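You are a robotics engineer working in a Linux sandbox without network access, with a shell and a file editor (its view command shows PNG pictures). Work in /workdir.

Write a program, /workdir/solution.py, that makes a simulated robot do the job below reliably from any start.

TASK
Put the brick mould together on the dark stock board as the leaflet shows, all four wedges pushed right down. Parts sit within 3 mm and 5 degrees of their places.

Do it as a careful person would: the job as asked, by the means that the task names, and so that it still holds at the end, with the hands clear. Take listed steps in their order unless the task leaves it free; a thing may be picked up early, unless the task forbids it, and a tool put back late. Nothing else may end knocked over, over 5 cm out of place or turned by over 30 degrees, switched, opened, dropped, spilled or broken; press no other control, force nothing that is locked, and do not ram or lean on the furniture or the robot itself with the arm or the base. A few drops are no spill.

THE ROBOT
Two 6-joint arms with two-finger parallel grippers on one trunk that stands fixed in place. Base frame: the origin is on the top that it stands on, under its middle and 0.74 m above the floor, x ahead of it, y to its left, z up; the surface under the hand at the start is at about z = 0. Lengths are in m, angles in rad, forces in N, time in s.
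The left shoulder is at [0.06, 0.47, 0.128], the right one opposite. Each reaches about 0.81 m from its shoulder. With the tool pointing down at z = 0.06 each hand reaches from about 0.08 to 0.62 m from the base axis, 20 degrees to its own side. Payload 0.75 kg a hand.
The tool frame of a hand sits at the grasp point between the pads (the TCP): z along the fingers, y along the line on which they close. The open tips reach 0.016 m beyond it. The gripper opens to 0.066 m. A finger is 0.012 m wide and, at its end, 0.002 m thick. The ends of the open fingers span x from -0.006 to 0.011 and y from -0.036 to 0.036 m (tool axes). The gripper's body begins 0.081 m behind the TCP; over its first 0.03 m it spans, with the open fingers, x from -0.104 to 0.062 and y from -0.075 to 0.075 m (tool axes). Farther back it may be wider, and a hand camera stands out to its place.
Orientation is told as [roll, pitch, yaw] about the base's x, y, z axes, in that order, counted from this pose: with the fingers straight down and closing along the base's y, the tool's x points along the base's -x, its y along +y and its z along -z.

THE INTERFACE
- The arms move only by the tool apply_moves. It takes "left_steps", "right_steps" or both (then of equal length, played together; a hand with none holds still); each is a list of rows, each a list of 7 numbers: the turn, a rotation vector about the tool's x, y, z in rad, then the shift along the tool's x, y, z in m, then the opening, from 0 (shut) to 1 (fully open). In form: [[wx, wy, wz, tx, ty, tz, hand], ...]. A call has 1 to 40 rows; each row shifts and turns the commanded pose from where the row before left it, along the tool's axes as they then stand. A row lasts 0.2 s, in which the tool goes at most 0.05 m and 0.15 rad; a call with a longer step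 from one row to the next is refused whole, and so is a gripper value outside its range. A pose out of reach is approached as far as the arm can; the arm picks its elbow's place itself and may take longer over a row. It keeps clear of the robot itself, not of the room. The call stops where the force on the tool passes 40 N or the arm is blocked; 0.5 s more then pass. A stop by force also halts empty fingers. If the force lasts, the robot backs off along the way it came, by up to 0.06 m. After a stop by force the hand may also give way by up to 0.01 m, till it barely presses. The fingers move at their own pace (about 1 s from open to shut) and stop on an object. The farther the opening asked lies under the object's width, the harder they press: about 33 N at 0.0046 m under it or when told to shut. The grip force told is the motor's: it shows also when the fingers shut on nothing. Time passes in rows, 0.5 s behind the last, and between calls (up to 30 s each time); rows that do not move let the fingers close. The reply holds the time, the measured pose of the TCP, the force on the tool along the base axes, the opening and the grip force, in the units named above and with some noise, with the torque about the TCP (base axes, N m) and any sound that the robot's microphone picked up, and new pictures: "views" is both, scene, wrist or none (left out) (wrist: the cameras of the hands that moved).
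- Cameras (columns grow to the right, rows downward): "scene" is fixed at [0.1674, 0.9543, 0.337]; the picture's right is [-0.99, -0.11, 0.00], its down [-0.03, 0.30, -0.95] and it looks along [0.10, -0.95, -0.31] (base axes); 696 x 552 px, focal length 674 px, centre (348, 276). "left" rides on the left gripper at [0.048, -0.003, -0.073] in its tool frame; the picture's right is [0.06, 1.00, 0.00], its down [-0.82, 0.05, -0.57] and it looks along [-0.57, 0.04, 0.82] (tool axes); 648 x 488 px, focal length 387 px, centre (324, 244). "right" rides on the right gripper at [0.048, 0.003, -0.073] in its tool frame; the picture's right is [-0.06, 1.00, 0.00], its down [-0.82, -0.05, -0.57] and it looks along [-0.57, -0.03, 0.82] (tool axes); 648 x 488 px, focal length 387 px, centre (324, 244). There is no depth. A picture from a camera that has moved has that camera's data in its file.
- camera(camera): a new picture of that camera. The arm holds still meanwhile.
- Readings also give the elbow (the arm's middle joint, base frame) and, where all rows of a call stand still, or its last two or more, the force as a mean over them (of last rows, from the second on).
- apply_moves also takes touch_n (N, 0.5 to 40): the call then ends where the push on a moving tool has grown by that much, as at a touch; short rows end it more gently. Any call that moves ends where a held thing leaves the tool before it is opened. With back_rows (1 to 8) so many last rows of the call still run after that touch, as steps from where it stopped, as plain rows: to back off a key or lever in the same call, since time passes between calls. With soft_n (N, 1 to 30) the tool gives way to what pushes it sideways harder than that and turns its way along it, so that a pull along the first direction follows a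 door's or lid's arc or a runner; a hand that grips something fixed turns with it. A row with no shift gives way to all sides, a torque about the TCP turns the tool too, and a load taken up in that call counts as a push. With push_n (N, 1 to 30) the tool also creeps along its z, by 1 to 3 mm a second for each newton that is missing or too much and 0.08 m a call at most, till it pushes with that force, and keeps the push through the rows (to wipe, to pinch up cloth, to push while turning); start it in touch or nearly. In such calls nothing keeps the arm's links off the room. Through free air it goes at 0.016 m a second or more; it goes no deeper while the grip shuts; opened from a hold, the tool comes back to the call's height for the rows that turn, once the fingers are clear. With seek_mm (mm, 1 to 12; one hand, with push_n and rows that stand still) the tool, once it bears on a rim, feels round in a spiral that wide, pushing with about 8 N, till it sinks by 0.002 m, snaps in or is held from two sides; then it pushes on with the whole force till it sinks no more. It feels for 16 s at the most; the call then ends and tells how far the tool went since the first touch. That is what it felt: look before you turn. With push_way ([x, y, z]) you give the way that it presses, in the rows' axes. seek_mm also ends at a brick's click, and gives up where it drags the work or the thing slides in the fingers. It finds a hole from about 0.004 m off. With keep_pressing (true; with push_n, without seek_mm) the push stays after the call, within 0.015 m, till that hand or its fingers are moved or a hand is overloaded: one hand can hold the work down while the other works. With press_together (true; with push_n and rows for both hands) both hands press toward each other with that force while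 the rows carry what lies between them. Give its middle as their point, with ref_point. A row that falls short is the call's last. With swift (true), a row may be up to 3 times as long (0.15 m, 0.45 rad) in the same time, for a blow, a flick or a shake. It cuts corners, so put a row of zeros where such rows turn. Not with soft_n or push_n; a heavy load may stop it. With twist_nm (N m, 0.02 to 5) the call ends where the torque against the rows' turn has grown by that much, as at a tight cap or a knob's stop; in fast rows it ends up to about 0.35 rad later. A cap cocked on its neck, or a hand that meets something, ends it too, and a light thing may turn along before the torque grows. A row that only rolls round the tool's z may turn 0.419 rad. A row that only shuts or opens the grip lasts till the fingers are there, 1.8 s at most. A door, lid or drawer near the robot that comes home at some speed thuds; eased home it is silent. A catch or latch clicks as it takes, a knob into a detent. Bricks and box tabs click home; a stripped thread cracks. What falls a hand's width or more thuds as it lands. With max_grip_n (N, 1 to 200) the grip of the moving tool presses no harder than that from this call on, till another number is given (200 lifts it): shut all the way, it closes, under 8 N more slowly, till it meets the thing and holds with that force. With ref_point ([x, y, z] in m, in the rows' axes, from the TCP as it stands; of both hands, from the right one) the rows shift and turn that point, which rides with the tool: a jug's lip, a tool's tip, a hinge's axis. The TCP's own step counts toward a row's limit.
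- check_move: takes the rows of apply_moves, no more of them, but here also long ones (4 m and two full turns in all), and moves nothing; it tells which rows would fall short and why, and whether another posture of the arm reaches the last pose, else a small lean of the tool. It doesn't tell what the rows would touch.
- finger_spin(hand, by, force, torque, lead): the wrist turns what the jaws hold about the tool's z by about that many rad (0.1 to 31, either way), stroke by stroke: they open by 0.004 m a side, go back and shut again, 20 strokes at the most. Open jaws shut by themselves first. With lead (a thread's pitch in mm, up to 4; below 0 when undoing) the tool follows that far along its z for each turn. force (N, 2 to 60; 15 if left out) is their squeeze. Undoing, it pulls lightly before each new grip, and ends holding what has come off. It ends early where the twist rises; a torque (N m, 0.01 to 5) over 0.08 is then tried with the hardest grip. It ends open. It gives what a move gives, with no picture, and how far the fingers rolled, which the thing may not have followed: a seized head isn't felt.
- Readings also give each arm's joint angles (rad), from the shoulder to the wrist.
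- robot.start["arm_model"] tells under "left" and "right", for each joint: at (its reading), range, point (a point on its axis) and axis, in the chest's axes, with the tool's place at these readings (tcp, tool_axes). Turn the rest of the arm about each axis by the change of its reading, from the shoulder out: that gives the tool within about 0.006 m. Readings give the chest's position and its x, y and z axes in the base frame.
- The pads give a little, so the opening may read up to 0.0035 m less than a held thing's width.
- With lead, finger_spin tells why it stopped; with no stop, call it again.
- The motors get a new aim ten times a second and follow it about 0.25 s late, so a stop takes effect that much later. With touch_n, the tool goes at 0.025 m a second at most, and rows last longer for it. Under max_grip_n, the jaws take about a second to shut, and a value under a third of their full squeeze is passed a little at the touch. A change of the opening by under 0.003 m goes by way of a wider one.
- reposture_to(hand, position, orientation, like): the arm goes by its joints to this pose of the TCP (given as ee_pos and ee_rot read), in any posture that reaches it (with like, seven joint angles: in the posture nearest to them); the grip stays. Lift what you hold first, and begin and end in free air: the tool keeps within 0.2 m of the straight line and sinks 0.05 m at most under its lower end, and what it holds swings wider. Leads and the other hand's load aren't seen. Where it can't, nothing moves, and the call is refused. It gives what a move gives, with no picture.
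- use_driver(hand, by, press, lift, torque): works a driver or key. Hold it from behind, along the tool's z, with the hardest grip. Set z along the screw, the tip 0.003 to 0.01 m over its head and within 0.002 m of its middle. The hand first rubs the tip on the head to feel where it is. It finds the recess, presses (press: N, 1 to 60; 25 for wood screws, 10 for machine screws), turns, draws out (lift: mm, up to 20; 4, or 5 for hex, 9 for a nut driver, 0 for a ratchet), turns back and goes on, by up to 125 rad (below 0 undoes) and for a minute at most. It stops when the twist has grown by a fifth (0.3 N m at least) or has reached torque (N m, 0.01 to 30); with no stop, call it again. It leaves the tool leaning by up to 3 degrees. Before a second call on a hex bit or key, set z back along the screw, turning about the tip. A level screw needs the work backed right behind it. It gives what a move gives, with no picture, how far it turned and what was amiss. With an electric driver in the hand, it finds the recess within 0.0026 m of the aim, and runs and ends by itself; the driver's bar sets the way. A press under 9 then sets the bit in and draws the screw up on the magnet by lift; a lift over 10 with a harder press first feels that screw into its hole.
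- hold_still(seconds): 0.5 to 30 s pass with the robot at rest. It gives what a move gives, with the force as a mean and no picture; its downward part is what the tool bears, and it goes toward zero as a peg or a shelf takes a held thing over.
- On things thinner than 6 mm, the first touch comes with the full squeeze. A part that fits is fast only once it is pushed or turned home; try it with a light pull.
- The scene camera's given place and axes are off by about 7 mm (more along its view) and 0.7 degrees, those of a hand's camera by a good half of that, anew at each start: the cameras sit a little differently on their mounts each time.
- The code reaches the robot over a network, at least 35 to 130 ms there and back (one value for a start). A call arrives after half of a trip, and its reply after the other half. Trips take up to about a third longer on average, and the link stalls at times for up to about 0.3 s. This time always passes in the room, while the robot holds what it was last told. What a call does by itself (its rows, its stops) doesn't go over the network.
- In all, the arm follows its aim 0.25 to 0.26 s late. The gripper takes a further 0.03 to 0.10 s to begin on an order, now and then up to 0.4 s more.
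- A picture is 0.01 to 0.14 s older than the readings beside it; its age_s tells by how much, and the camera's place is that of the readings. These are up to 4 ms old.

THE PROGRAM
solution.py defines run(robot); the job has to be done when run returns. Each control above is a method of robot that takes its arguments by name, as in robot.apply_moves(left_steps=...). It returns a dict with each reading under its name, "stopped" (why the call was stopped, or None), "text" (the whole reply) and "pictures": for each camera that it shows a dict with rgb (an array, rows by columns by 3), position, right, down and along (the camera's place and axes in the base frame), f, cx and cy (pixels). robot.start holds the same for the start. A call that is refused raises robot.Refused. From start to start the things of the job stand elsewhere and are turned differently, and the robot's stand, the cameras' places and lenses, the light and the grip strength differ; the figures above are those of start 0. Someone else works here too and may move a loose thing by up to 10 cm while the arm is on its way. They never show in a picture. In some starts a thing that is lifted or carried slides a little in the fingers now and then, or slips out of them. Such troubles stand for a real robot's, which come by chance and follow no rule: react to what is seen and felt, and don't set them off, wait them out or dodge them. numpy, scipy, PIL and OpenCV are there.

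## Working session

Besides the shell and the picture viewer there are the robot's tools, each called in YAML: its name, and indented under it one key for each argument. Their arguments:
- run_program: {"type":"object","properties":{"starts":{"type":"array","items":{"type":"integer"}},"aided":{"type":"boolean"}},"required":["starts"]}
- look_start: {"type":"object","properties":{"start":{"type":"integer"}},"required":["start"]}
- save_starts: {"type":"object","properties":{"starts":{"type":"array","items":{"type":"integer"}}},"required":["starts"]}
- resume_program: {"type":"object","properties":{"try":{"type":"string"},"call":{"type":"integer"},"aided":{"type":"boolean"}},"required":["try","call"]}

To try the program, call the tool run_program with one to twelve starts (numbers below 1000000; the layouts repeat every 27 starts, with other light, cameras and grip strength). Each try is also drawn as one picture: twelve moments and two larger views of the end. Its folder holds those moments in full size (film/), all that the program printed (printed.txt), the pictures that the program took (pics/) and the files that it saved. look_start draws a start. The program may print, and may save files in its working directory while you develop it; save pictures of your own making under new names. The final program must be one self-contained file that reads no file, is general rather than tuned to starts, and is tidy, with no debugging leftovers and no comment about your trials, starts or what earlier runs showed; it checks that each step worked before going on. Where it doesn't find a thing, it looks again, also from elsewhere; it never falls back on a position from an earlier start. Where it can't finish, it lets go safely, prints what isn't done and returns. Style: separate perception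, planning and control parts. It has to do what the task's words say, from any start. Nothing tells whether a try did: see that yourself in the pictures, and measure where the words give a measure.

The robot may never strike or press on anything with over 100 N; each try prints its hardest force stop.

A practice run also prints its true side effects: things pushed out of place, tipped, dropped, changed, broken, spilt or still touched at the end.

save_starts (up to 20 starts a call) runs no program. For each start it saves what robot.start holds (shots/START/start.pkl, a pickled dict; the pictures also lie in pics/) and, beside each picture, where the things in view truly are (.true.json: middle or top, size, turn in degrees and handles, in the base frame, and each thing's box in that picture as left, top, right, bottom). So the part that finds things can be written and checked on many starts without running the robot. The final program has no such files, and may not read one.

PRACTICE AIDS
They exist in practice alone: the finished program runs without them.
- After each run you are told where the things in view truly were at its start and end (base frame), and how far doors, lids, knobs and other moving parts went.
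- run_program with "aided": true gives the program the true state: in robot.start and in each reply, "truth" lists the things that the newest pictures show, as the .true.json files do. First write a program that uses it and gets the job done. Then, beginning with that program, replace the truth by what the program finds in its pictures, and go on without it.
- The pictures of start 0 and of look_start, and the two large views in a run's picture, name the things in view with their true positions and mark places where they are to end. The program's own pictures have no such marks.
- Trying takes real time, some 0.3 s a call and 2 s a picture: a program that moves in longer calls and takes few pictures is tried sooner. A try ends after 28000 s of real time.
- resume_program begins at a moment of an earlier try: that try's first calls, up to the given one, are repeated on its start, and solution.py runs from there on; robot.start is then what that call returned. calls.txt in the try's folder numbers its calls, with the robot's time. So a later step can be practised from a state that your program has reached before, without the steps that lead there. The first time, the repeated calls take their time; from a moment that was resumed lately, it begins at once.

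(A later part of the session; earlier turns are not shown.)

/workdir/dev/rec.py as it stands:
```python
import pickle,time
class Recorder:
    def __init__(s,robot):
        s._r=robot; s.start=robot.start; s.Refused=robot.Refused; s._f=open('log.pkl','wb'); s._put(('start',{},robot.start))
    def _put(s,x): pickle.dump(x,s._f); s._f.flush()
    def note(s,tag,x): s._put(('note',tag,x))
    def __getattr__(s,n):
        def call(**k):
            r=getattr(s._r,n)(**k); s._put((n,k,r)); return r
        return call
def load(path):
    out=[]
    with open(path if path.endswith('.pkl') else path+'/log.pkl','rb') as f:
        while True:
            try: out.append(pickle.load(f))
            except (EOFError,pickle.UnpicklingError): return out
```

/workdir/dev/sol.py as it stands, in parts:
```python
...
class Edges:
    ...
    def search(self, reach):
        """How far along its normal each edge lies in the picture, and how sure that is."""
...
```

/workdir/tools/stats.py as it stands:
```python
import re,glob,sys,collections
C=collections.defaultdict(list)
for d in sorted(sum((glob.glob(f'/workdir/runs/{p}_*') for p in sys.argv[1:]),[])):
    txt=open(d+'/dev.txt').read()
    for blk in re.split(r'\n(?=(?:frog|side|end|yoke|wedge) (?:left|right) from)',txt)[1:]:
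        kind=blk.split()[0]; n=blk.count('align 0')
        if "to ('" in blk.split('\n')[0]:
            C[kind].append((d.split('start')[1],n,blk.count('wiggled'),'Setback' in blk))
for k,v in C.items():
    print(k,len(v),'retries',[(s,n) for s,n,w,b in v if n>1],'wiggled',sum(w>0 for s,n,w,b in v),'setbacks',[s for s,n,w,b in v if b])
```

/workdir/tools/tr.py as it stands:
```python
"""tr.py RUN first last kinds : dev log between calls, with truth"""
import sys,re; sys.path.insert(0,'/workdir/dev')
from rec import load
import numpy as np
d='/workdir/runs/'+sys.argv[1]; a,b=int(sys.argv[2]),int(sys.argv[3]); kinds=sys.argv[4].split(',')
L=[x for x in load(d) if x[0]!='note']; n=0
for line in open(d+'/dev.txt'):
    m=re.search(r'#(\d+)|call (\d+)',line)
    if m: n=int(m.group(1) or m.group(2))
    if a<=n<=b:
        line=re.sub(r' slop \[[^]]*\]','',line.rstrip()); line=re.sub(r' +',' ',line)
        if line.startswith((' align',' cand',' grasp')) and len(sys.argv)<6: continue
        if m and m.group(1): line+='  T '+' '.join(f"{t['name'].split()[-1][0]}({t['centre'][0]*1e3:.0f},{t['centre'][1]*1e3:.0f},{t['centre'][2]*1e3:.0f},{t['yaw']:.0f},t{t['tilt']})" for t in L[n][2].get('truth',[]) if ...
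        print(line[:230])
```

```bash
cd /workdir && export OMP_NUM_THREADS=1 OPENBLAS_NUM_THREADS=1 && python3 tools/stats.py 023; python3 tools/tr.py 023_start75 195 245 yoke | cut -c1-220
```

```text
frog 7 retries [] wiggled 0 setbacks ['75']
side 12 retries [] wiggled 1 setbacks []
end 12 retries [] wiggled 0 setbacks []
yoke 13 retries [] wiggled 4 setbacks ['32', '75']
wedge 20 retries [] wiggled 0 setbacks []
 placed #200 0.97 moved [ -0.8 0.6 -1.1 -17.4 -7. -3.4]  T y(378,-288,89,90,t0)
yoke left from [0.228 0.339 0.021] to ('yoke', 0) lean 20 cost 1.8 t 597 call 200 cpu 139
 sight #203 0.90 moved [ 0.6 0. -0. 0. -0. 0.6]  T y(378,-288,89,90,t0)
 sight #205 0.98 moved [ 0.3 0.3 0. 0. -0.1 -0. ]  T y(378,-288,89,90,t0)
 held #211 0.95 moved [-0.6 0.1 1. 3.1 4.8 -2.7] grip [-0.7 -0. 0.7 3.8 -4.8 -1.5]  T y(234,337,126,-157,t0) y(378,-288,89,90,t0)
 lookout [ 0.868 -0.103 1.452 0.069 1.326 -0.256]
 held #214 0.97/0.89 moved [ -0.2 0.1 -8.5 8.3 -10.7 1.6] grip [ 2.5 0. -8.1 1.6 10.3 4.2]  T y(380,26,135,91,t1) y(378,-288,89,90,t0)
 held #216 0.93/0.88 moved [ 0. 0.1 -0.1 -3.8 -2.2 -1.3] grip [ 0.1 -0.1 -0. -2.7 1. -1.2]  T y(377,29,105,90,t1) y(378,-288,89,90,t0)
 STOP 220 stopped in row 8 (left hand): the held thing left the tool; the commanded pose is now the measured one
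Setback: stopped in row 8 (left hand): the held thing left the tool; the commanded pose is now the measured one
survey 698 call 232 cpu 161 {'yoke': 1} leaflet [array([ 0.674, -0.17 ])] board [ 0.373 -0.128]
 holder(0.453,-0.453,0.024) holder(0.453,0.197,0.024) wedge(0.525,-0.401,0.031) wedge(0.346,0.258,0.031) wedge(0.318,0.166,0.031) wedge(0.537,-0.445,0.031)
Setback: no yoke is to be seen within reach
survey 746 call 240 cpu 182 {'yoke': 1} leaflet [array([ 0.673, -0.171])] board [ 0.373 -0.128]
 holder(0.453,-0.453,0.024) holder(0.453,0.197,0.024) wedge(0.525,-0.402,0.031) wedge(0.346,0.258,0.031) wedge(0.318,0.166,0.031) wedge(0.538,-0.445,0.031)
Setback: no yoke is to be seen within reach
```

View /workdir/runs/023_start75/film.png

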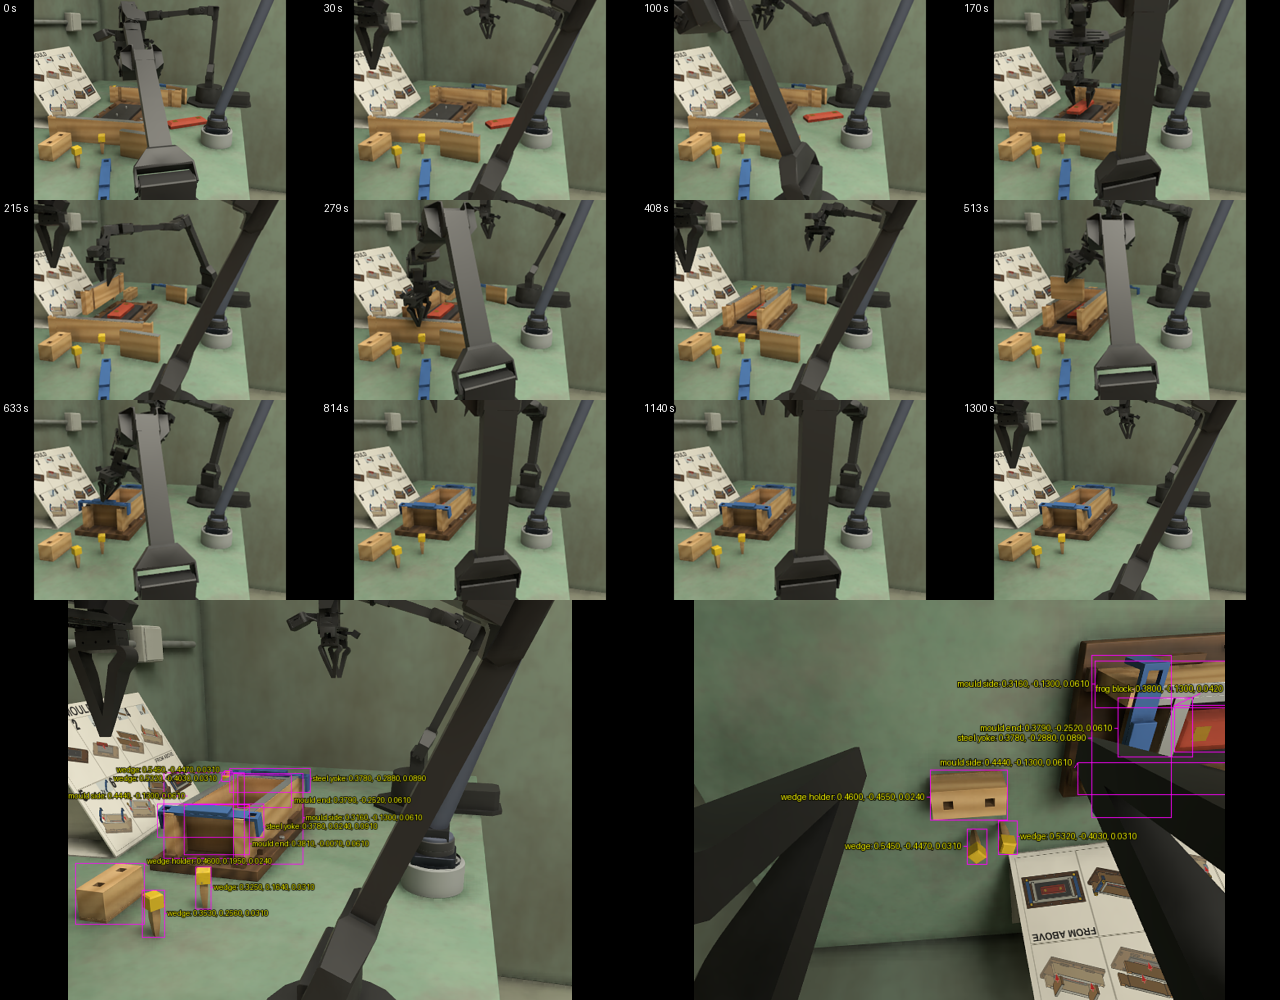

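```bash
cd /workdir && export OMP_NUM_THREADS=1 OPENBLAS_NUM_THREADS=1 && cat tools/tr.py && sed -n 212,226p runs/023_start75/calls.txt | cut -c1-250 && python3 tools/tr.py 023_start75 214 226 yoke x | cut -c1-260
```

```text
"""tr.py RUN first last kinds : dev log between calls, with truth"""
import sys,re; sys.path.insert(0,'/workdir/dev')
from rec import load
import numpy as np
d='/workdir/runs/'+sys.argv[1]; a,b=int(sys.argv[2]),int(sys.argv[3]); kinds=sys.argv[4].split(',')
L=[x for x in load(d) if x[0]!='note']; n=0
for line in open(d+'/dev.txt'):
    m=re.search(r'#(\d+)|call (\d+)',line)
    if m: n=int(m.group(1) or m.group(2))
    if a<=n<=b:
        line=re.sub(r' slop \[[^]]*\]','',line.rstrip()); line=re.sub(r' +',' ',line)
        if line.startswith((' align',' cand',' grasp')) and len(sys.argv)<6: continue
        if m and m.group(1): line+='  T '+' '.join(f"{t['name'].split()[-1][0]}({t['centre'][0]*1e3:.0f},{t['centre'][1]*1e3:.0f},{t['centre'][2]*1e3:.0f},{t['yaw']:.0f},t{t['tilt']})" for t in L[n][2].get('truth',[]) if t['name'].split()[-1] in kinds and abs(t['centre'][0]-.36)<.15 and (t['centre'][2]>.055 or len(sys.argv)>5))
        print(line[:230])
212 626.1 s apply_moves
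213 630.0 s apply_moves
214 630.9 s apply_moves
215 633.3 s apply_moves
216 634.1 s apply_moves
217 640.0 s apply_moves
218 645.1 s apply_moves
219 650.1 s apply_moves
220 652.2 s apply_moves
221 653.6 s apply_moves
222 655.4 s apply_moves
223 659.3 s apply_moves
224 667.1 s apply_moves
225 671.4 s apply_moves
226 674.9 s apply_moves
 held #214 0.97/0.89 moved [ -0.2 0.1 -8.5 8.3 -10.7 1.6] grip [ 2.5 0. -8.1 1.6 10.3 4.2]  T y(380,26,135,91,t1) y(378,-288,89,90,t0)
 held #216 0.93/0.88 moved [ 0. 0.1 -0.1 -3.8 -2.2 -1.3] grip [ 0.1 -0.1 -0. -2.7 1. -1.2]  T y(377,29,105,90,t1) y(378,-288,89,90,t0)
 align 0 miss 2.3 dz -0.4
 align 1 miss 2.5 dz -0.5
 align 2 miss 1.9 dz -1.8
 STOP 220 stopped in row 8 (left hand): the held thing left the tool; the commanded pose is now the measured one
Setback: stopped in row 8 (left hand): the held thing left the tool; the commanded pose is now the measured one
```

```bash
cd /workdir && cat src/m3d_find.py src/m3e_scene.py
```

```text
CELL = 5 * MM


class Template:
    """Points that show a resting thing's colours from above, and points beside it that do not."""

    def __init__(self, kind, rest, swing, stride=1):
        self.kind, self.rest = kind, rest
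        shape, corners = SHAPES[kind], moved(rest, SHAPES[kind].corners)
        reach = np.linalg.norm(corners[:, :2], axis=1).max()
        self.yaws = np.linspace(-swing, swing, int(2 * swing * reach / (1.2 * CELL * stride)) + 1)
        ticks = np.arange(-reach - 4 * CELL * stride, reach + 4 * CELL * stride, CELL * stride)
        spots = np.array([(x, y, 0) for x in ticks - ticks.mean() for y in ticks - ticks.mean()])
        eye = UP * 50
        depth, solid, _ = shape.cast(moved(inverse(rest), eye), (spots - eye) @ rest[:3, :3])
        on = np.isfinite(depth)
        tops = eye + (spots[on] - eye) * depth[on, None]
        colours = np.minimum(shape.colours[solid[on]], YELLOW)
        under = shape.solid_distances(moved(inverse(rest), tops - 13 * MM * UP))
        solid_under = under.min(1) < 0
        self.points = np.vstack([tops - MM * UP, tops[solid_under] - 13 * MM * UP])
        self.colours = np.r_[colours, np.minimum(shape.colours[under.argmin(1)[solid_under]], YELLOW)]
        gaps, nearest = cKDTree(tops[:, :2]).query(spots[:, :2])
        ring = (gaps > 1.9 * CELL * stride) & (gaps < 3.1 * CELL * stride)
        self.ring = np.c_[spots[ring, :2], tops[nearest[ring], 2] - MM]
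        self.ring_colours = colours[nearest[ring]]
        self.core = np.linalg.norm(self.points[:, :2], axis=1) < 1.7 * CELL * stride


class Evidence:
    """For each colour and each cell of a box on the table, how well the views agree on it."""

    def __init__(self, views, low, high, cell=CELL):
        self.low, self.cell, self.values = np.array([*low, 0]), cell, None
        self.size = np.ceil((np.array(high) - self.low) / cell).astype(int) + 1
        points = self.low + np.indices(self.size).reshape(3, -1).T * cell
        self.sightings = {}
        for view in views:
            pixels, depth = view.project(points)
            seen = (depth > 0.04) & view.shows(pixels)
            column, row = ((pixels + 0.5) / 2 * seen[:, None]).astype(np.int32).T
            weights = seen * (0.5 / np.maximum(depth, 0.5)) ** 3
            self.sightings[view] = (row * view.colour_maps.shape[2] + column, weights.astype(np.float32)[:, None])

    def weigh(self, things):
        """Works out the values, leaving aside the colours that these known things account for."""
        total, count = np.float32(0.3 * np.log(0.1)), np.float32(0.3)
        for view, (pixels, weights) in self.sightings.items():
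            shares = view.colour_maps.copy()
            for thing in things:
                outline = view.outline(thing.corners)
                for colour in set(thing.shape.colours) - {VAGUE} if len(outline) else ():
                    cv2.fillConvexPoly(shares[colour], outline // 2, 0)
            logs = np.log(0.04 + 0.71 * shares + 0.25 * (1 - shares[TABLE])).reshape(6, -1).T.copy()
            total, count = total + logs.take(pixels, axis=0) * weights, count + weights
        self.values = np.exp(total / count)
        return self

    def _mean(self, places, points, colours, yaw):
        sample = slice(None, None, len(points) // 150 | 1)
        steps = (points[sample] @ rotation((0, 0, yaw)).T / self.cell).round().astype(int)
        steps[:, 2] = steps[:, 2].clip(0, self.size[2] - 1)
        strides = np.array([self.size[1] * self.size[2], self.size[2], 1]) * 6
        indices = (places @ strides[:2])[:, None] + steps @ strides + colours[sample]
        return self.values.take(indices, mode="clip").mean(1)

    def candidates(self, template, count):
        """The likeliest poses of a template, each with its score."""
        everywhere = np.indices(self.size[:2]).reshape(2, -1).T
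        core = self._mean(everywhere, template.points[template.core], template.colours[template.core], 0)
        places = everywhere[np.argsort(-core)[:1500]]
        scores = np.array([self._mean(places, template.points, template.colours, yaw)
                           - self._mean(places, template.ring, template.ring_colours, yaw)
                           for yaw in template.yaws])
        best, spots, found = scores.max(0), self.low[:2] + places * self.cell, []
        while len(found) < count and best.max() > 0.15:
            k = best.argmax()
            yaw = template.yaws[scores[:, k].argmax()]
            found.append((best[k], flat_pose(*spots[k], 0, yaw) @ template.rest))
            best[np.linalg.norm(spots - spots[k], axis=1) < 0.025] = 0
        return found


UPRIGHT = np.eye(4)
LYING_WEDGE = pose((-0.05, 0, 2.8 * MM), rotation((0, np.pi / 2 - 0.168, 0)))
RESTS = {kind: [UPRIGHT] + [LYING_WEDGE] * (kind == "wedge") for kind in SHAPES}


@functools.cache
def templates(kind):
    if kind in ("board", "leaflet"):
        return [Template(kind, UPRIGHT, 0.35 * (kind == "leaflet"), stride=2)]
    if kind == "wedge":
        return [Template(kind, UPRIGHT, 0), Template(kind, LYING_WEDGE, np.pi)]
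    return [Template(kind, UPRIGHT, np.pi / 2)]


def best_views(views, thing, count):
    """The views that show the most of a thing, the near ones counting for more."""
    def merit(view):
        pixels, depth = view.project(thing.outline)
        return (view.shows(pixels) & (depth > 0.02)).mean() / max(depth.mean(), 0.05)
    return sorted((view for view in views if merit(view) > 0.3), key=merit, reverse=True)[:count]


def look_alikes(kind, frame):
    """A pose, and those that are easily mistaken for it."""
    if kind == "side":
        return [frame @ flat_pose(x, 0, 0, turn) for x in (0, -0.015, 0.015) for turn in (0, np.pi)]
    return [frame] + [frame @ flat_pose(0, 0, 0, np.pi / 4)] * bool(kind == "wedge" and tilt_of(frame) < 1)


def settle(views, things, kind, frame):
    """How well the pictures bear out a thing that is fitted from a rough pose, and that thing."""
    seeing, results = best_views(views, Thing(kind, frame), 6), []
    for thing in (Thing(kind, start) for start in look_alikes(kind, frame) if seeing):
        fit(seeing, things + [thing], [Unknown(thing, leeway(thing, things))],
            (20, 12, 6, 3) if kind == "leaflet" else (8, 5, 3))
        results.append((support(seeing, things + [thing], thing)[0], thing))
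    return max(results, key=lambda result: result[0], default=(0, Thing(kind, frame)))


def overlaps(thing, things):
    inner = thing.outline + 0.25 * (thing.centre - thing.outline)
    return any((other.shape.solid_distances(moved(inverse(other.pose), inner)).min(1) < 0).mean() > 0.3
               or other.kind == thing.kind and np.linalg.norm(other.centre - thing.centre) < 0.015
               for other in things if (thing.kind, other.kind) != ("wedge", "holder"))


def nearest_rest(thing):
    """The way of resting on the table that is most like the thing's present pose."""
    turned = [rest @ flat_pose(0, 0, 0, k * np.pi / 2) for rest in RESTS[thing.kind]
              for k in range(4 if tilt_of(rest) > 1 else 1)]
    return max(turned, key=lambda rest: rest[2, :3] @ thing.pose[2, :3])


def leeway(thing, things):
    """How a resting thing's pose may be off. Wedges and yokes may lean on their neighbours."""
    leaning = thing.kind in ("wedge", "yoke") and any(
        other.distance(thing.outline) < 3 * MM for other in things if other is not thing)
    askew = np.abs(nearest_rest(thing)[2] - thing.pose[2]) > (0.02, 0.02, 0.02, 2 * MM)
    return TUMBLED if leaning or askew.any() else STANDING


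def find(views, evidence, things, kind, count, least):
    """Up to so many more things of a kind that the pictures bear out by at least this share."""
    evidence.weigh(things)
    options = [option for template in templates(kind) for option in evidence.candidates(template, count + 3)]
    found = []
    for _, frame in sorted(options, key=lambda option: -option[0]):
        if len(found) < count and not overlaps(Thing(kind, frame), things + found):
            share, thing = settle(views, things + found, kind, frame)
            if share < 0.6: print(f"   cand {kind} {share:.2f} {frame[:3, 3].round(3)}")  #DEV
            if share > least and not overlaps(thing, things + found):
                found.append(thing)
    return found
STOCK = {"side": 2, "end": 2, "holder": 2, "yoke": 2, "frog": 1, "wedge": 4}
BOLTED = spreads((30, 30, 0.1), 0.01)
UNTOUCHED = spreads((1.5, 1.5, 0.1), (0.05, 0.05, 1))
GUIDED = spreads((0.7, 0.7, 0.2), (0.5, 0.5, 0.4))
GRIPPED = spreads((3, 0.4, 3), (1.5, 4, 1))
SLID = spreads((10, 0.5, 10), (2, 15, 1.5))
LET_GO = spreads(2.5, 2.5)
MOVED_ARM = spreads(1.5, 0.35)


class Scene:
    """What stands on the table. Placed maps (kind, number of the place) to the part that is there."""

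    def __init__(self, shoulders):
        self.fixtures = [Thing("pole", np.eye(4))] + [Thing("foot", pose((x, y, 0))) for x, y, _ in shoulders]
        self.board, self.leaflets, self.loose, self.placed = None, [], [], {}

    @property
    def things(self):
        return self.fixtures + [self.board] * bool(self.board) + self.leaflets + self.movables

    @property
    def movables(self):
        return self.loose + list(self.placed.values())

    @property
    def left_to_do(self):
        return [kind for kind in PARTS for _ in self.free_places(kind)]

    def loose_ones(self, kind):
        return [thing for thing in self.loose if thing.kind == kind]

    def without(self, *things):
        return [thing for thing in self.things if thing not in things]

    def foreseen(self, kind):
        """The scene as it will be when the turn of this kind of part has come."""
        earlier, later = list(itertools.takewhile(lambda other: other != kind, PARTS)), copy.copy(self)
        later.loose = [thing for thing in self.loose if thing.kind not in earlier]
        later.placed = self.placed | {place: Thing(other, self.design(place))
                                      for other in earlier for place in self.free_places(other)}
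        return later

    def missing(self, kind):
        return STOCK[kind] - sum(thing.kind == kind for thing in self.movables)

    def free_places(self, kind):
        return [(kind, number) for number in range(PARTS[kind].count) if (kind, number) not in self.placed]

    def design(self, place):
        return self.board.pose @ design_places(place[0])[place[1]]

    def seat(self, place):
        """Where a part has to go, given where the parts that take it have come to lie."""
        kind, number = place
        design = self.design(place)
        if kind == "wedge" and ("yoke", number // 2) in self.placed:
            yoke = self.placed["yoke", number // 2].pose
            hole = min(moved(yoke, np.array([(79.55, 0, 34), (-79.55, 0, 34)]) * MM),
                       key=lambda point: np.linalg.norm(point - design[:3, 3]))
            return flat_pose(*hole[:2], design[2, 3], wrapped(yaw_of(yoke), np.pi))
        if kind in ("end", "yoke") and not self.free_places("side"):
            along = moved(inverse(self.board.pose), design[:3, 3])[1]
            far, near = (moved(self.placed["side", k].pose, np.array([sign * along, 0, 0.08]))
                         for k, sign in enumerate((1, -1)))
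            return flat_pose(*(far + near)[:2] / 2, design[2, 3], np.arctan2(*(far - near)[1::-1]))
        return design

    def accept(self, thing):
        """Counts a loose part as placed if it sits right in a free place. Tells whether it does."""
        for place in self.free_places(thing.kind) if thing.kind in PARTS else ():
            seat = nearest_seat(thing.kind, self.seat(place), thing.pose)
            step = np.abs(difference(seat, thing.pose))
            if sideways_miss(thing, seat) < 4 * MM and step[2] < 3.5 * MM and step[3:].max() < 0.07:
                thing.pose = flat_pose(*thing.pose[:2, 3], seat[2, 3], yaw_of(thing.pose))
                self.loose.remove(thing)
                self.placed[place] = thing
                return True
        return False

    def forget(self, things):
        self.loose = [thing for thing in self.loose if thing not in things]
        self.placed = {place: thing for place, thing in self.placed.items() if thing not in things}

    def room(self, points):
        """How far the points keep from the walls that may stand beside and behind the table."""
        x, y = (points[:, :2] - self.board.pose[:2, 3]).T
        return min(0.43 - x.max(), 0.74 - np.abs(y).max())


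def find_board(views, scene):
    """Finds the board and calibrates the arms on it. Tells whether both cameras bear it out."""
    evidence = Evidence(views, (0.1, -0.45), (0.6, 0.45, 0.04), 2 * CELL)
    calibrations = list(dict.fromkeys(view.calibration for view in views))
    for _, frame in evidence.weigh([]).candidates(templates("board")[0], 3):
        board = Thing("board", frame)
        for calibration in calibrations:
            calibration.values[:] = 0
        for view in views:
            view.slop[:] = 0
            view.place()
        groups = [best_views([view for view in views if view.calibration is calibration], board, 4)
                  for calibration in calibrations]
        if all(groups):
            fit(sum(groups, []), [board], [Unknown(board, BOLTED)], (40, 30, 20, 14, 8, 5, 3),
                slop=STEADY_ARM, calibrate=True)
            for view in views:
                view.place()
            print("board", board.pose[:2, 3].round(4), [round(support(group, [board], board)[0], 2) for group in groups])  #DEV
            if all(support(group, [board], board)[0] > 0.5 for group in groups):
                scene.board = board
                return True
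    return False


def find_leaflet(views, scene):
    evidence = Evidence(views, (0.42, -0.55), (0.86, 0.55, 0.27), 2 * CELL)
    scene.leaflets = find(views, evidence, scene.fixtures + [scene.board], "leaflet", 1, 0.08) or scene.leaflets


def find_missing(views, scene, low, high, least):
    """Looks for whatever is missing between two corners of the table."""
    if any(map(scene.missing, STOCK)):
        evidence = Evidence(views, low, (*high, 0.085))
        for kind in filter(scene.missing, STOCK):
            scene.loose += find(views, evidence, scene.things, kind, scene.missing(kind), least)


def borne_out(views, scene, thing, least):
    """Whether a thing is where it is thought to be. A placed part gets the benefit of the doubt."""
    share, visible = support(best_views(views, thing, 6), scene.things, thing)
    return share > least or thing not in scene.loose and (share > 0.15 or visible < 50)


def take_stock(views, scene):
    """Brings the scene and the arms' calibration in line with views of the whole table."""
    find_leaflet(views, scene)
    for least, reaches in ((0.25, (8, 5, 3)), (0.5, (3, 2))):
        scene.forget([thing for thing in scene.movables if not borne_out(views, scene, thing, least)])
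        find_missing(views, scene, (-0.02, -0.72), (0.72, 0.72), least)
        unknowns = ([Unknown(thing, leeway(thing, scene.things)) for thing in scene.loose]
                    + [Unknown(thing, GUIDED) for thing in scene.placed.values()])
        fit(views, scene.things, unknowns + [Unknown(scene.board, BOLTED)] * (not scene.placed), reaches,
            [scene.board] * bool(scene.placed), STEADY_ARM, calibrate=True)
    for side in scene.loose_ones("side"):
        side.pose = settle(views, scene.without(side), "side", side.pose)[1].pose
    for thing in list(scene.loose):
        scene.accept(thing)


def register(views, scene, slop, reaches, focus, spread, carried=False):
    """Fits the cameras to all that they show, and the thing in focus with more leeway.

    A carried thing is in the hand of the first view. Returns the share of its edges that is borne out.
    """
    others = [thing for thing in scene.movables if thing is not focus and best_views(views, thing, 1)]
    unknowns = [Unknown(thing, UNTOUCHED if thing in scene.loose else GUIDED) for thing in others]
    fit(views, scene.things, unknowns + [Unknown(focus, spread, views[0] if carried else None)], reaches,
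        [scene.board], slop)
    for view in views:
        view.calibration.slop = view.slop
    return support(views, scene.things, focus)[0]


def find_in_hand(shots, scene, thing, slop, reaches):
    """Fits the held thing, more widely if it has slid. Returns the views if they bear it out."""
    expected, best = thing.pose, (0.4, [], thing.pose)
    for spread, searches in ((GRIPPED, reaches), (SLID, (60, 40, 25, 15, 8, 4, 3))):
        views, thing.pose = [View(shot) for shot in shots], expected
        share = register(views, scene, slop, searches, thing, spread, carried=True)
        best = max(best, (share, views, thing.pose), key=lambda option: option[0])
        if share > 0.7:
            break
    _, views, thing.pose = best
    for view in views:
        view.calibration.slop = view.slop
    return views


def in_plain_view(view, things, thing):
    pixels, depth = view.project(thing.outline + 0.2 * (thing.centre - thing.outline))
    met = view.cast(things, pixels)[1][:, 0] == things.index(thing)
    return (met & view.shows(pixels) & (depth > 0.02) & (depth < 0.35)).mean() > 0.5


def strays(view, scene):
    """The loose things that ought to be in plain view but are not."""
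    return [thing for thing in scene.loose if in_plain_view(view, scene.things, thing)
            and support([view], scene.things, thing)[0] < 0.2]
```

```bash
cd /workdir && cat src/m3a_calibration.py src/m3b_view.py src/m3c_fit.py
```

```text
# ======================================================================================
# Perception: calibration, pictures, fitting solids to edges, finding things
# ======================================================================================


class Calibration:
    """Where a hand and its camera truly are in the posture that the motors report.

    The values are a shift and a turn of the arm's foot, an offset for each joint and a scale of the
    focal length. The slop is what the newest picture showed of the tool's pose beyond them.
    """

    SPREAD = np.r_[[4 * MM] * 3, [0.012] * 3, [0.03] * 6, 0.003]

    def __init__(self, linkage, mount):
        self.linkage, self.mount = linkage, mount
        self.values = np.zeros(len(self.SPREAD))
        self.slop = np.zeros(6)
        self.colour_cast = np.zeros(2, np.float32)

    def _foot(self, values):
        shoulder = pose(self.linkage.shoulder)
        return nudged(shoulder, values[:6]) @ inverse(shoulder)

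    def model(self, q, values):
        return self._foot(values) @ self.linkage.tool(q + values[6:12])

    def slopes(self, q):
        """How the tool moves, in its own axes, with each of the values."""
        tool = self.model(q, self.values)
        return np.array([difference(tool, self.model(q, self.values + change)) / 1e-5
                         for change in np.eye(len(self.values)) * 1e-5]).T

    def tool(self, q):
        return nudged(self.model(q, self.values), self.slop)

    def joints(self, tool):
        bare = inverse(self._foot(self.values)) @ tool @ inverse(nudged(np.eye(4), self.slop))
        return self.linkage.joints(bare) - self.values[6:12]
CHROMA = np.float32([(-0.23, -0.22), (0.16, -0.45), (-0.07, -0.06), (0.75, -0.3), (-0.48, 0.35), (0.1, -1.35)])
CHROMA_SPREAD = np.float32([(0.07, 0.07), (0.11, 0.17), (0.06, 0.07), (0.2, 0.2), (0.18, 0.17), (0.14, 0.33)])


def chroma(rgb):
    logs = np.log(np.asarray(rgb, np.float32) + 6)
    return logs[..., ::2] - logs[..., 1:2]


def colour_shares(chromas):
    """How likely each pixel is to show each of the colours TABLE to YELLOW."""
    misses = [((chromas[..., 0] - mean[0]) / spread[0]) ** 2 + ((chromas[..., 1] - mean[1]) / spread[1]) ** 2
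              for mean, spread in zip(CHROMA, CHROMA_SPREAD)]
    odds = np.exp(0.5 * (np.min(misses, axis=0) - misses))
    return odds / odds.sum(0)


def colour_cast(pictures):
    """A camera's tint, told from the green of the table, which fills most of these pictures."""
    chromas = np.vstack([chroma(cv2.blur(picture["rgb"], (5, 5))[::6, ::6]).reshape(-1, 2)
                         for picture in pictures])
    green = CHROMA[TABLE]
    for radius in (0.2, 0.12, 0.08, 0.08):
        green = chromas[np.linalg.norm(chromas - green, axis=1) < radius].mean(0)
    return green - CHROMA[TABLE]


def across(image, pixels, normals, offsets):
    """The image along a short line across each edge, smoothed along the edge."""
    grid = (pixels[:, None] + offsets[:, None] * normals[:, None]).astype(np.float32)
    along = (normals[:, None, ::-1] * (1, -1)).astype(np.float32)
    return sum(cv2.remap(image, grid + step * along, None, cv2.INTER_LINEAR,
                         borderMode=cv2.BORDER_REPLICATE) for step in (-1.5, -0.5, 0.5, 1.5)) / 4


def peak_offsets(slopes, best, offsets):
    """Where each row of slopes peaks near its best column, to a fraction of a column."""
    a, b, c = (slopes[np.arange(len(best)), best + k] for k in (-1, 0, 1))
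    part = np.clip(0.5 * (a - c) / np.minimum(a - 2 * b + c, -1e-6), -0.5, 0.5)
    return offsets[best] + part * (offsets[1] - offsets[0])


def levers(frame, points, gradients):
    """How a measure with these gradients at these points changes as the frame is nudged."""
    local = gradients @ frame[:3, :3]
    return np.hstack([local, np.cross(moved(inverse(frame), points), local)])


def robust_step(slopes, misses, weights, scales, known, spread):
    """The step that best cancels the misses, discounting wild ones and keeping known + step small."""
    step, prior = np.zeros(len(known)), spread ** -2.0
    for _ in range(5):
        weighted = slopes.T * (weights / (1 + ((misses - slopes @ step) / scales) ** 2) ** 2)
        step = np.linalg.solve(weighted @ slopes + np.diag(prior), weighted @ misses - prior * known)
    return step


class Pinhole:
    def __init__(self, picture, frame):
        self.frame, self.focal = frame, picture["f"]
        self.centre = np.array([picture["cx"], picture["cy"]]) - 0.5

    def project(self, points):
        local = (points - self.frame[:3, 3]) @ self.frame[:3, :3]
        return local[:, :2] / np.maximum(local[:, 2:], 1e-3) * self.focal + self.centre, local[:, 2]

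    def rays(self, pixels):
        return np.c_[(pixels - self.centre) / self.focal, np.ones(len(pixels))] @ self.frame[:3, :3].T

    def normals(self, points, ways):
        """Each edge's normal in the picture, and how little it is foreshortened."""
        pixels, depth = self.project(points)
        along = self.project(points + ways * MM)[0] - pixels
        length = np.linalg.norm(along, axis=1) + 1e-9
        return along[:, ::-1] * (-1, 1) / length[:, None], length * depth / (self.focal * MM)

    def gradients(self, points, normals):
        """By how many pixels each point's picture moves along its normal as the point moves."""
        pixels, depth = self.project(points)
        local = np.c_[normals * self.focal, -(normals * (pixels - self.centre)).sum(1)]
        return local / depth[:, None] @ self.frame[:3, :3].T


def find_mount(pictures, gap, nominal):
    """The camera's true pose on its gripper, from the fingers' outline in the pictures' mean."""
    grey = np.mean([picture["rgb"].mean(2) for picture in pictures], axis=0).astype(np.float32)
    points, ways = [], []
    for first, last, shares in FINGER_OUTLINE:
        for sign, (a, b) in zip((1, -1), on_fingers([first, last], gap)):
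            points += [a + share * (b - a) for share in shares]
            ways += [sign * (b - a) / np.linalg.norm(b - a)] * len(shares)
    points, ways, step = np.array(points), np.array(ways), np.zeros(6)
    for reach in (40, 30, 20, 12, 8, 4, 3, 2):
        camera = Pinhole(pictures[0], nudged(nominal, step))
        pixels, normals = camera.project(points)[0], camera.normals(points, ways)[0]
        offsets = np.arange(-reach - 3, reach + 3.1, 0.5)
        lines = across(grey, pixels, normals, offsets)
        rise = np.roll(lines, -2, 1) - np.roll(lines, 2, 1)
        best = 5 + (rise * (np.roll(lines, 4, 1) < 85))[:, 5:-5].argmax(1)
        seen = (rise[np.arange(len(best)), best] > 12) & (pixels > 4).all(1) & (
            pixels < np.array(grey.shape[::-1]) - 5).all(1)
        scale = max(0.7, reach / 3)
        step += robust_step(-levers(camera.frame, points, camera.gradients(points, normals)),
                            peak_offsets(rise, best, offsets), seen / scale ** 2, scale, step,
                            np.array([3 * MM, 3 * MM, 5 * MM, 0.004, 0.004, 0.004]))
    return nudged(nominal, step)


Shot = collections.namedtuple("Shot", "calibration picture q gap other_arm")


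class View(Pinhole):
    """A hand camera's picture, placed by the posture in which it was taken."""

    def __init__(self, shot):
        super().__init__(shot.picture, shot.calibration.mount)
        self.calibration, self.q, self.slop = shot.calibration, shot.q, shot.calibration.slop.copy()
        self.nominal_focal = self.focal
        self.rgb = shot.picture["rgb"].astype(np.float32)
        self.hidden = np.zeros(self.rgb.shape[:2], np.uint8)
        self.hidden[[0, 1, -2, -1]] = self.hidden[:, [0, 1, -2, -1]] = 1
        self.hidden[int(0.91 * len(self.hidden)):] = 1
        self.hide(finger_hulls(shot.gap) + on_fingers(FINGER_CARRIAGE, shot.gap), 9)
        self.place()
        self.hide(shot.other_arm, 3)

    def place(self):
        values = self.calibration.values
        self.tool = nudged(self.calibration.model(self.q, values), self.slop)
        self.frame = self.tool @ self.calibration.mount
        self.focal = self.nominal_focal * (1 + values[-1])

    def outline(self, points):
        """The convex outline of the points in the picture; empty if they are behind the camera."""
        pixels, depth = self.project(points)
        pixels = np.clip(pixels[depth > 0.002], -2e4, 2e4).astype(np.int32)
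        return cv2.convexHull(pixels) if len(pixels) >= 3 else ()

    def hide(self, hulls, rim):
        for outline in filter(len, map(self.outline, hulls)):
            cv2.fillConvexPoly(self.hidden, outline, 1)
            cv2.polylines(self.hidden, [outline], True, 1, rim)

    def shows(self, pixels):
        height, width = self.hidden.shape
        return self.hidden[np.clip(pixels[..., 1] + 0.5, 0, height - 1).astype(int),
                           np.clip(pixels[..., 0] + 0.5, 0, width - 1).astype(int)] == 0

    def colours(self, rgb):
        return colour_shares(chroma(rgb) - self.calibration.colour_cast)

    def colour_maps(self):
        """Each colour's share in each pixel, at half size."""
        return self.colours(cv2.resize(self.rgb, None, fx=0.5, fy=0.5, interpolation=cv2.INTER_AREA))

    def cast(self, things, pixels):
        """What each pixel should show: depth, (thing, solid, face), colour and surface normal."""
        rays, eye = self.rays(pixels), self.frame[:3, 3]
        depth = eye[2] / np.maximum(-rays[:, 2], 1e-3) + MM
        owners, colours = np.full((len(rays), 3), -1), np.full(len(rays), TABLE)
        normals = np.tile(UP, (len(rays), 1))
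        for index, thing in enumerate(things):
            axes = thing.pose[:3, :3]
            far, solid, face = thing.shape.cast((eye - thing.pose[:3, 3]) @ axes, rays @ axes)
            met = np.nonzero(far < depth)[0]
            depth[met], colours[met] = far[met], thing.shape.colours[solid[met]]
            owners[met] = np.c_[np.full(len(met), index), solid[met], face[met]]
            normals[met] = thing.shape.planes[solid[met], face[met], :3] @ axes.T
        return depth, owners, colours, normals


class Edges:
    """Points on the edges of the wanted things that a view should show among all the things."""

    def __init__(self, view, things, wanted):
        points, ways, steps, owners = (np.concatenate(part) for part in zip(
            *[self._facing(view, thing, things.index(thing)) for thing in wanted]))
        pixels, depth = view.project(points)
        normals, length = view.normals(points, ways)
        flanks = np.vstack([pixels - 1.3 * normals, pixels + 1.3 * normals])
        far, met, colours, facing = (part.reshape(2, len(points), *part.shape[1:])
                                     for part in view.cast(things, flanks))
        own = (met[..., :2] == owners[:, :2]).all(2) & (met[..., 2:] == owners[:, 2:]).any(2)
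        spots = view.frame[:3, 3] + view.rays(flanks).reshape(2, -1, 3) * far[..., None]
        joined = np.abs(((spots - points) * facing).sum(2)) < 0.1 * MM
        seamless = joined.all(0) & ((facing[0] * facing[1]).sum(1) > 0.9) & (colours[0] == colours[1])
        keep = (own.any(0) & (joined | (far > depth - 0.1 * MM)).all(0) & ~seamless
                & (colours != VAGUE).all(0) & (length > 0.25))
        self.view, self.points, self.pixels = view, points[keep], pixels[keep]
        self.normals, self.depth, self.colours = normals[keep], depth[keep], colours[:, keep]
        self.thing = owners[keep, 0]
        self.lengths = np.clip((length * steps * view.focal / depth)[keep] / 4, 0.3, 3)

    @staticmethod
    def _facing(view, thing, index):
        shape = thing.shape
        points = moved(thing.pose, shape.edge_points)
        pixels, depth = view.project(points)
        eye = moved(inverse(thing.pose), view.frame[:3, 3])
        faces = shape.planes[shape.edge_owners[:, :1], shape.edge_owners[:, 1:]]
        keep = (depth > 0.02) & view.shows(pixels) & (faces @ np.r_[eye, 1] > 0).any(1)
        return (points[keep], shape.edge_ways[keep] @ thing.pose[:3, :3].T, shape.edge_steps[keep],
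                np.c_[np.full(keep.sum(), index), shape.edge_owners[keep]])

    def search(self, reach):
        """How far along its normal each edge lies in the picture, and how sure that is."""
        if not len(self.points):
            return np.zeros((2, 0))
        fine = 2 if reach <= 4 else 1
        flank = int(2.5 * fine)
        offsets = np.arange(-reach * fine - flank, reach * fine + flank + 1) / fine
        lines = across(self.view.rgb, self.pixels, self.normals, offsets)
        change = np.roll(lines, -fine, 1) - np.roll(lines, fine, 1)
        tint = change - change.mean(2, keepdims=True)
        slopes = np.sqrt((change ** 2 + 6 * tint ** 2).sum(2))
        contrasts = np.minimum(slopes / np.sqrt(lines.mean(2) + 20), 4)
        shown = self.view.shows(self.pixels[:, None] + offsets[:, None] * self.normals[:, None])
        rows, shares = np.arange(len(lines)), self.view.colours(lines) + 0.03
        shares[GREY] += 0.5 * shares[TABLE]  # steel mirrors the green room
        before, after = (shares[colour, rows] * shown for colour in self.colours)
        middle = slice(flank, -flank)
        peaks = ((slopes >= np.roll(slopes, 1, 1)) & (slopes > np.roll(slopes, -1, 1)))[:, middle]
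        scores = (peaks * contrasts[:, middle] * before[:, :-2 * flank] * after[:, 2 * flank:]
                  * np.exp(-0.5 * (offsets[middle] / reach) ** 2))
        sure = np.clip((scores.max(1) - 0.5) / 1.5, 0, 1)
        return peak_offsets(slopes, scores.argmax(1) + flank, offsets), sure

    def trust(self, reach):
        """The wider the search, the sooner are creases, and then wooden outlines, mistaken."""
        crease = self.colours[0] == self.colours[1]
        common = self.colours.max(0) <= WOOD
        return (self.lengths * np.where(crease, 0.5 if reach <= 4 else 0.1, 1)
                * np.where(common & (reach > 12), 0.1, 1))
class Thing:
    def __init__(self, kind, frame, shape=None):
        self.kind, self.shape, self.pose = kind, shape or SHAPES[kind], frame

    @property
    def centre(self):
        return moved(self.pose, (self.shape.low + self.shape.high) / 2)

    @property
    def corners(self):
        return moved(self.pose, self.shape.corners)

    @property
    def outline(self):
        return moved(self.pose, self.shape.outline)

    def distance(self, points, far=0.06):
        return self.shape.distance(moved(inverse(self.pose), points), far)


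def spreads(shift, turn):
    """Six spreads from millimetres and degrees, each one number or three."""
    return np.r_[np.broadcast_to(shift, 3) * MM, np.radians(np.broadcast_to(turn, 3))]


STANDING = spreads((15, 15, 0.1), (0.05, 0.05, 15))
TUMBLED = spreads((15, 15, 5), (6, 6, 15))
STEADY_ARM = spreads(0.8, 0.15)


class Unknown:
    """A thing whose pose may differ from the present one by these spreads about a pivot.

    The pivot is the thing's middle with the base's axes or, if the thing is carried by the hand
    whose view is given, the point between the pads with the tool's axes.
    """

    def __init__(self, thing, spread, carrier=None):
        self.thing, self.spread, self.carrier, self.step = thing, spread, carrier, np.zeros(6)
        self.anchor = pose(PAD if carrier else thing.centre)
        self.offset = inverse(self.pivot) @ thing.pose

    @property
    def pivot(self):
        return nudged(self.carrier.tool @ self.anchor if self.carrier else self.anchor, self.step)

    def place(self):
        self.thing.pose = self.pivot @ self.offset


def fit(views, things, unknowns, reaches, landmarks=(), slop=None, calibrate=False):
    """Moves the unknown things, and the cameras by their slop, till the edges match the pictures.

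    The search for each edge narrows through the reaches, in pixels. Landmarks stay where they are.
    """
    calibrations = list(dict.fromkeys(view.calibration for view in views)) if calibrate else []
    blocks = ([(unknown, unknown.step, 0, unknown.spread) for unknown in unknowns]
              + [(view, view.slop, view.slop.copy(), slop) for view in views if slop is not None]
              + [(calibration, calibration.values, 0, calibration.SPREAD) for calibration in calibrations])
    ends = np.cumsum([len(values) for _, values, _, _ in blocks])
    columns = {owner: slice(end - len(values), end) for (owner, values, _, _), end in zip(blocks, ends)}
    wanted = [unknown.thing for unknown in unknowns] + list(landmarks)
    for reach in reaches:
        rows = [fit_rows(Edges(view, things, wanted), things, unknowns, columns, ends[-1], reach)
                for view in views]
        step = robust_step(*(np.concatenate(part) for part in zip(*rows)),
                           np.concatenate([values - mean for _, values, mean, _ in blocks]),
                           np.concatenate([spread for _, _, _, spread in blocks]))
        for owner, values, _, _ in blocks:
            values += step[columns[owner]]
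        for moving in (*views, *unknowns):
            moving.place()


def fit_rows(edges, things, unknowns, columns, width, reach):
    """One view's share of a fit: slopes, misses, weights and the scale of a tolerable miss."""
    view = edges.view
    misses, sure = edges.search(reach)
    gradients = view.gradients(edges.points, edges.normals)
    slopes = np.zeros((len(misses), width))
    by_tool = -levers(view.tool, edges.points, gradients)
    if view in columns:
        slopes[:, columns[view]] = by_tool
    if view.calibration in columns:
        by_value = by_tool @ view.calibration.slopes(view.q)
        by_value[:, -1] = ((edges.pixels - view.centre) * edges.normals).sum(1)
        slopes[:, columns[view.calibration]] = by_value
    for unknown in unknowns:
        own = edges.thing == things.index(unknown.thing)
        slopes[own, columns[unknown]] = levers(unknown.pivot, edges.points[own], gradients[own])
        if unknown.carrier in columns:
            slopes[own, columns[unknown.carrier]] += levers(
                unknown.carrier.tool, edges.points[own], gradients[own])
    scales = np.maximum(np.hypot(0.7, 0.25 * MM * view.focal / edges.depth), reach / 2.5)
    found = sure > 0
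    weights = sure * edges.trust(reach) / scales ** 2
    return slopes[found], misses[found], weights[found], scales[found]


def support(views, things, thing):
    """The share of a thing's edges that the pictures bear out, and how many should be visible."""
    borne = total = 0.0
    for view in views:
        edges = Edges(view, things, [thing])
        misses, sure = edges.search(3)
        near = np.abs(misses) < np.hypot(1.2, 0.5 * MM * view.focal / edges.depth)
        borne += (np.minimum(2 * sure, 1) * near) @ edges.trust(9)
        total += edges.trust(9).sum()
    return borne / (total + 3), total
```

```bash
cd /workdir && export OMP_NUM_THREADS=1 OPENBLAS_NUM_THREADS=1 && grep -H "STOP.*left the tool" runs/*/dev.txt | cut -c1-120; ls runs | wc -l; echo; python3 - <<'E'
import re,glob
import numpy as np
for f in sorted(glob.glob('runs/0[12]*_start*/dev.txt')):
    kind=None
    for line in open(f):
        m=re.match(r'(\w+) (left|right) from',line)
        if m: kind=m.group(1)
        m=re.search(r'held #(\d+).*grip \[([^]]*)\]',line)
        if m:
            g=np.array(m.group(2).split(),float)
            if np.linalg.norm(g[:3])>5 or np.linalg.norm(g[3:])>80: print(f[5:18],kind,m.group(1),g)
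E
```

```text
runs/020_start75/dev.txt:   STOP 269 stopped in row 6 (right hand): the held thing left the tool; the commanded pose is 
runs/022_start30/dev.txt:   STOP 202 stopped in row 8 (left hand): the held thing left the tool; the commanded pose is n
runs/023_start75/dev.txt:   STOP 220 stopped in row 8 (left hand): the held thing left the tool; the commanded pose is n
65

018_start1/de end 113 [  2.1   0.1  -5.4   2.7 -15.7  -2.2]
019_start27/d side 80 [  3.5   0.1  -5.8   2.4 -24.4  -0.3]
019_start27/d side 99 [-3.6  0.  -4.4  1.8  0.1 -2.3]
019_start35/d side 70 [  2.3  -0.1  -9.2  -4.4 -64.9   2.6]
019_start47/d yoke 158 [-0.1 -0.  -5.4  0.4  2.9  2.2]
019_start48/d frog 32 [ 1.1 -0.  -5.5 -5.9  9.2 -0.7]
020_start53/d side 68 [-1.1 -0.1 -5.6 -4.9 -6.8 -3.5]
020_start56/d end 107 [ 1.050e+01 -2.000e-01  2.300e+00 -2.130e+01 -2.527e+02  3.000e-01]
020_start56/d end 118 [-5.1  0.1  2.7 12.8 47.2  8.9]
020_start56/d end 139 [-2.8 -0.1  4.2  6.9 11.   1.1]
020_start56/d end 169 [-4.000e-01  1.000e-01  3.800e+00  1.060e+01  1.451e+02 -1.170e+01]
020_start56/d end 230 [  0.2  -0.    7.7  -0.5 -15.2  -7.3]
020_start56/d end 248 [  5.9   0.2   6.3  -8.8 -30.4   1.5]
020_start56/d end 288 [ 0.000e+00  0.000e+00  1.400e+00 -2.600e+00  1.121e+02  1.000e-01]
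020_start56/d end 297 [-0.1  0.   0.4 -8.  80.7 -2.4]
020_start56/d end 321 [  4.2   0.   -6.    3.  -20.5   0.7]
020_start56/d end 340 [  -0.5   -0.     3.5   -5.6 -102.6   13.4]
020_start75/d side 88 [-5.000e-01  1.000e-01  3.400e+00  1.940e+01  1.727e+02 -7.800e+00]
020_start75/d yoke 205 [ 0.4 -0.  -5.3  7.5 -4.4 -4.6]
021_start30/d end 119 [  -0.4   -0.     0.5    0.5 -125.    -4. ]
021_start30/d end 170 [  4.2   0.1  -6.4   0.2 -34.6   0.2]
021_start30/d end 281 [-8.30e+00 -1.00e-01  4.60e+00  8.30e+00 -7.31e+02 -5.60e+00]
021_start32/d end 201 [  4.1   0.   -3.4   0.4 -35.7   1.7]
021_start32/d end 210 [  -0.7   -0.     0.2    1.4 -105.    -4.8]
021_start32/d end 216 [ -0.1  -0.    0.3   0.2 -96.4  -1.7]
021_start32/d end 238 [  4.3  -0.   -3.6   1.6 -41.1   0.4]
021_start32/d end 276 [-1.000e-01 -1.000e-01  7.000e-01 -6.300e+00 -1.582e+02 -5.000e+00]
021_start34/d side 123 [-1.8 -0.1 -5.2 -0.1 -8.4 -1.3]
021_start34/d end 230 [ 1.4  0.1 -7.2  2.6 16.3 -0.7]
021_start56/d side 75 [-1.  -0.  -5.5 -0.5 12.6 -1.9]
021_start56/d end 110 [   0.3   -0.    -0.7   -0.3 -100.5   -1.6]
021_start56/d end 177 [ 3.   0.1 -4.3 -0.4 -1.3  0.1]
021_start56/d end 233 [-0.6 -0.  -5.3  0.2 -8.   0.9]
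021_start75/d end 101 [-4.000e-01  1.000e-01 -1.000e-01  3.800e+00 -1.148e+02  0.000e+00]
021_start75/d end 109 [   0.3    0.     0.7   -2.  -125.6   -0.7]
021_start75/d end 118 [   0.6    0.     0.5    0.5 -131.3   -2.4]
021_start75/d end 124 [   1.6    0.     0.5   -0.9 -124.2    2. ]
021_start75/d end 154 [   0.7   -0.     0.2    0.3 -105.3   -6.3]
021_start75/d end 163 [   1.5    0.     1.4    6.  -104.    -1.5]
021_start75/d end 171 [ 2.000e-01  1.000e-01  1.500e+00  4.200e+00 -1.274e+02 -9.700e+00]
021_start75/d end 178 [-2.900e+00 -1.000e-01  1.600e+00  6.100e+00 -1.388e+02  3.400e+00]
021_start75/d end 207 [   1.5   -0.     0.5   -2.5 -122.7   -2.1]
021_start75/d end 215 [-4.000e-01  1.000e-01  1.500e+00  4.700e+00 -1.084e+02 -3.300e+00]
021_start75/d end 224 [  -0.2    0.     0.3    0.4 -120.9   -1.8]
021_start75/d end 232 [  -1.4   -0.     1.1    1.2 -147.2    2.5]
021_start75/d end 263 [   0.    -0.     0.3   -0.2 -127.3    2. ]
021_start75/d end 271 [  6.8  -0.    4.5  -9.9 -13.8  12.6]
021_start75/d end 277 [-7.700e+00  2.000e-01 -2.300e+00  3.200e+00 -2.438e+02 -1.200e+01]
021_start75/d end 286 [ 2.000e-01 -3.000e-01 -1.000e-01  1.130e+01 -1.507e+02 -8.100e+00]
021_start75/d end 314 [   0.5    0.    -0.9    2.8 -135.1   -4.5]
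023_start34/d frog 21 [-0.7 -0.  -6.6  0.8  6.8 -0.4]
023_start56/d side 71 [ -3.3  -0.2  -6.4 -10.   -0.6  -0.8]
023_start56/d yoke 153 [ 1.5  0.  -4.8 -0.4 -2.6 -3. ]
023_start75/d yoke 214 [ 2.5  0.  -8.1  1.6 10.3  4.2]
```

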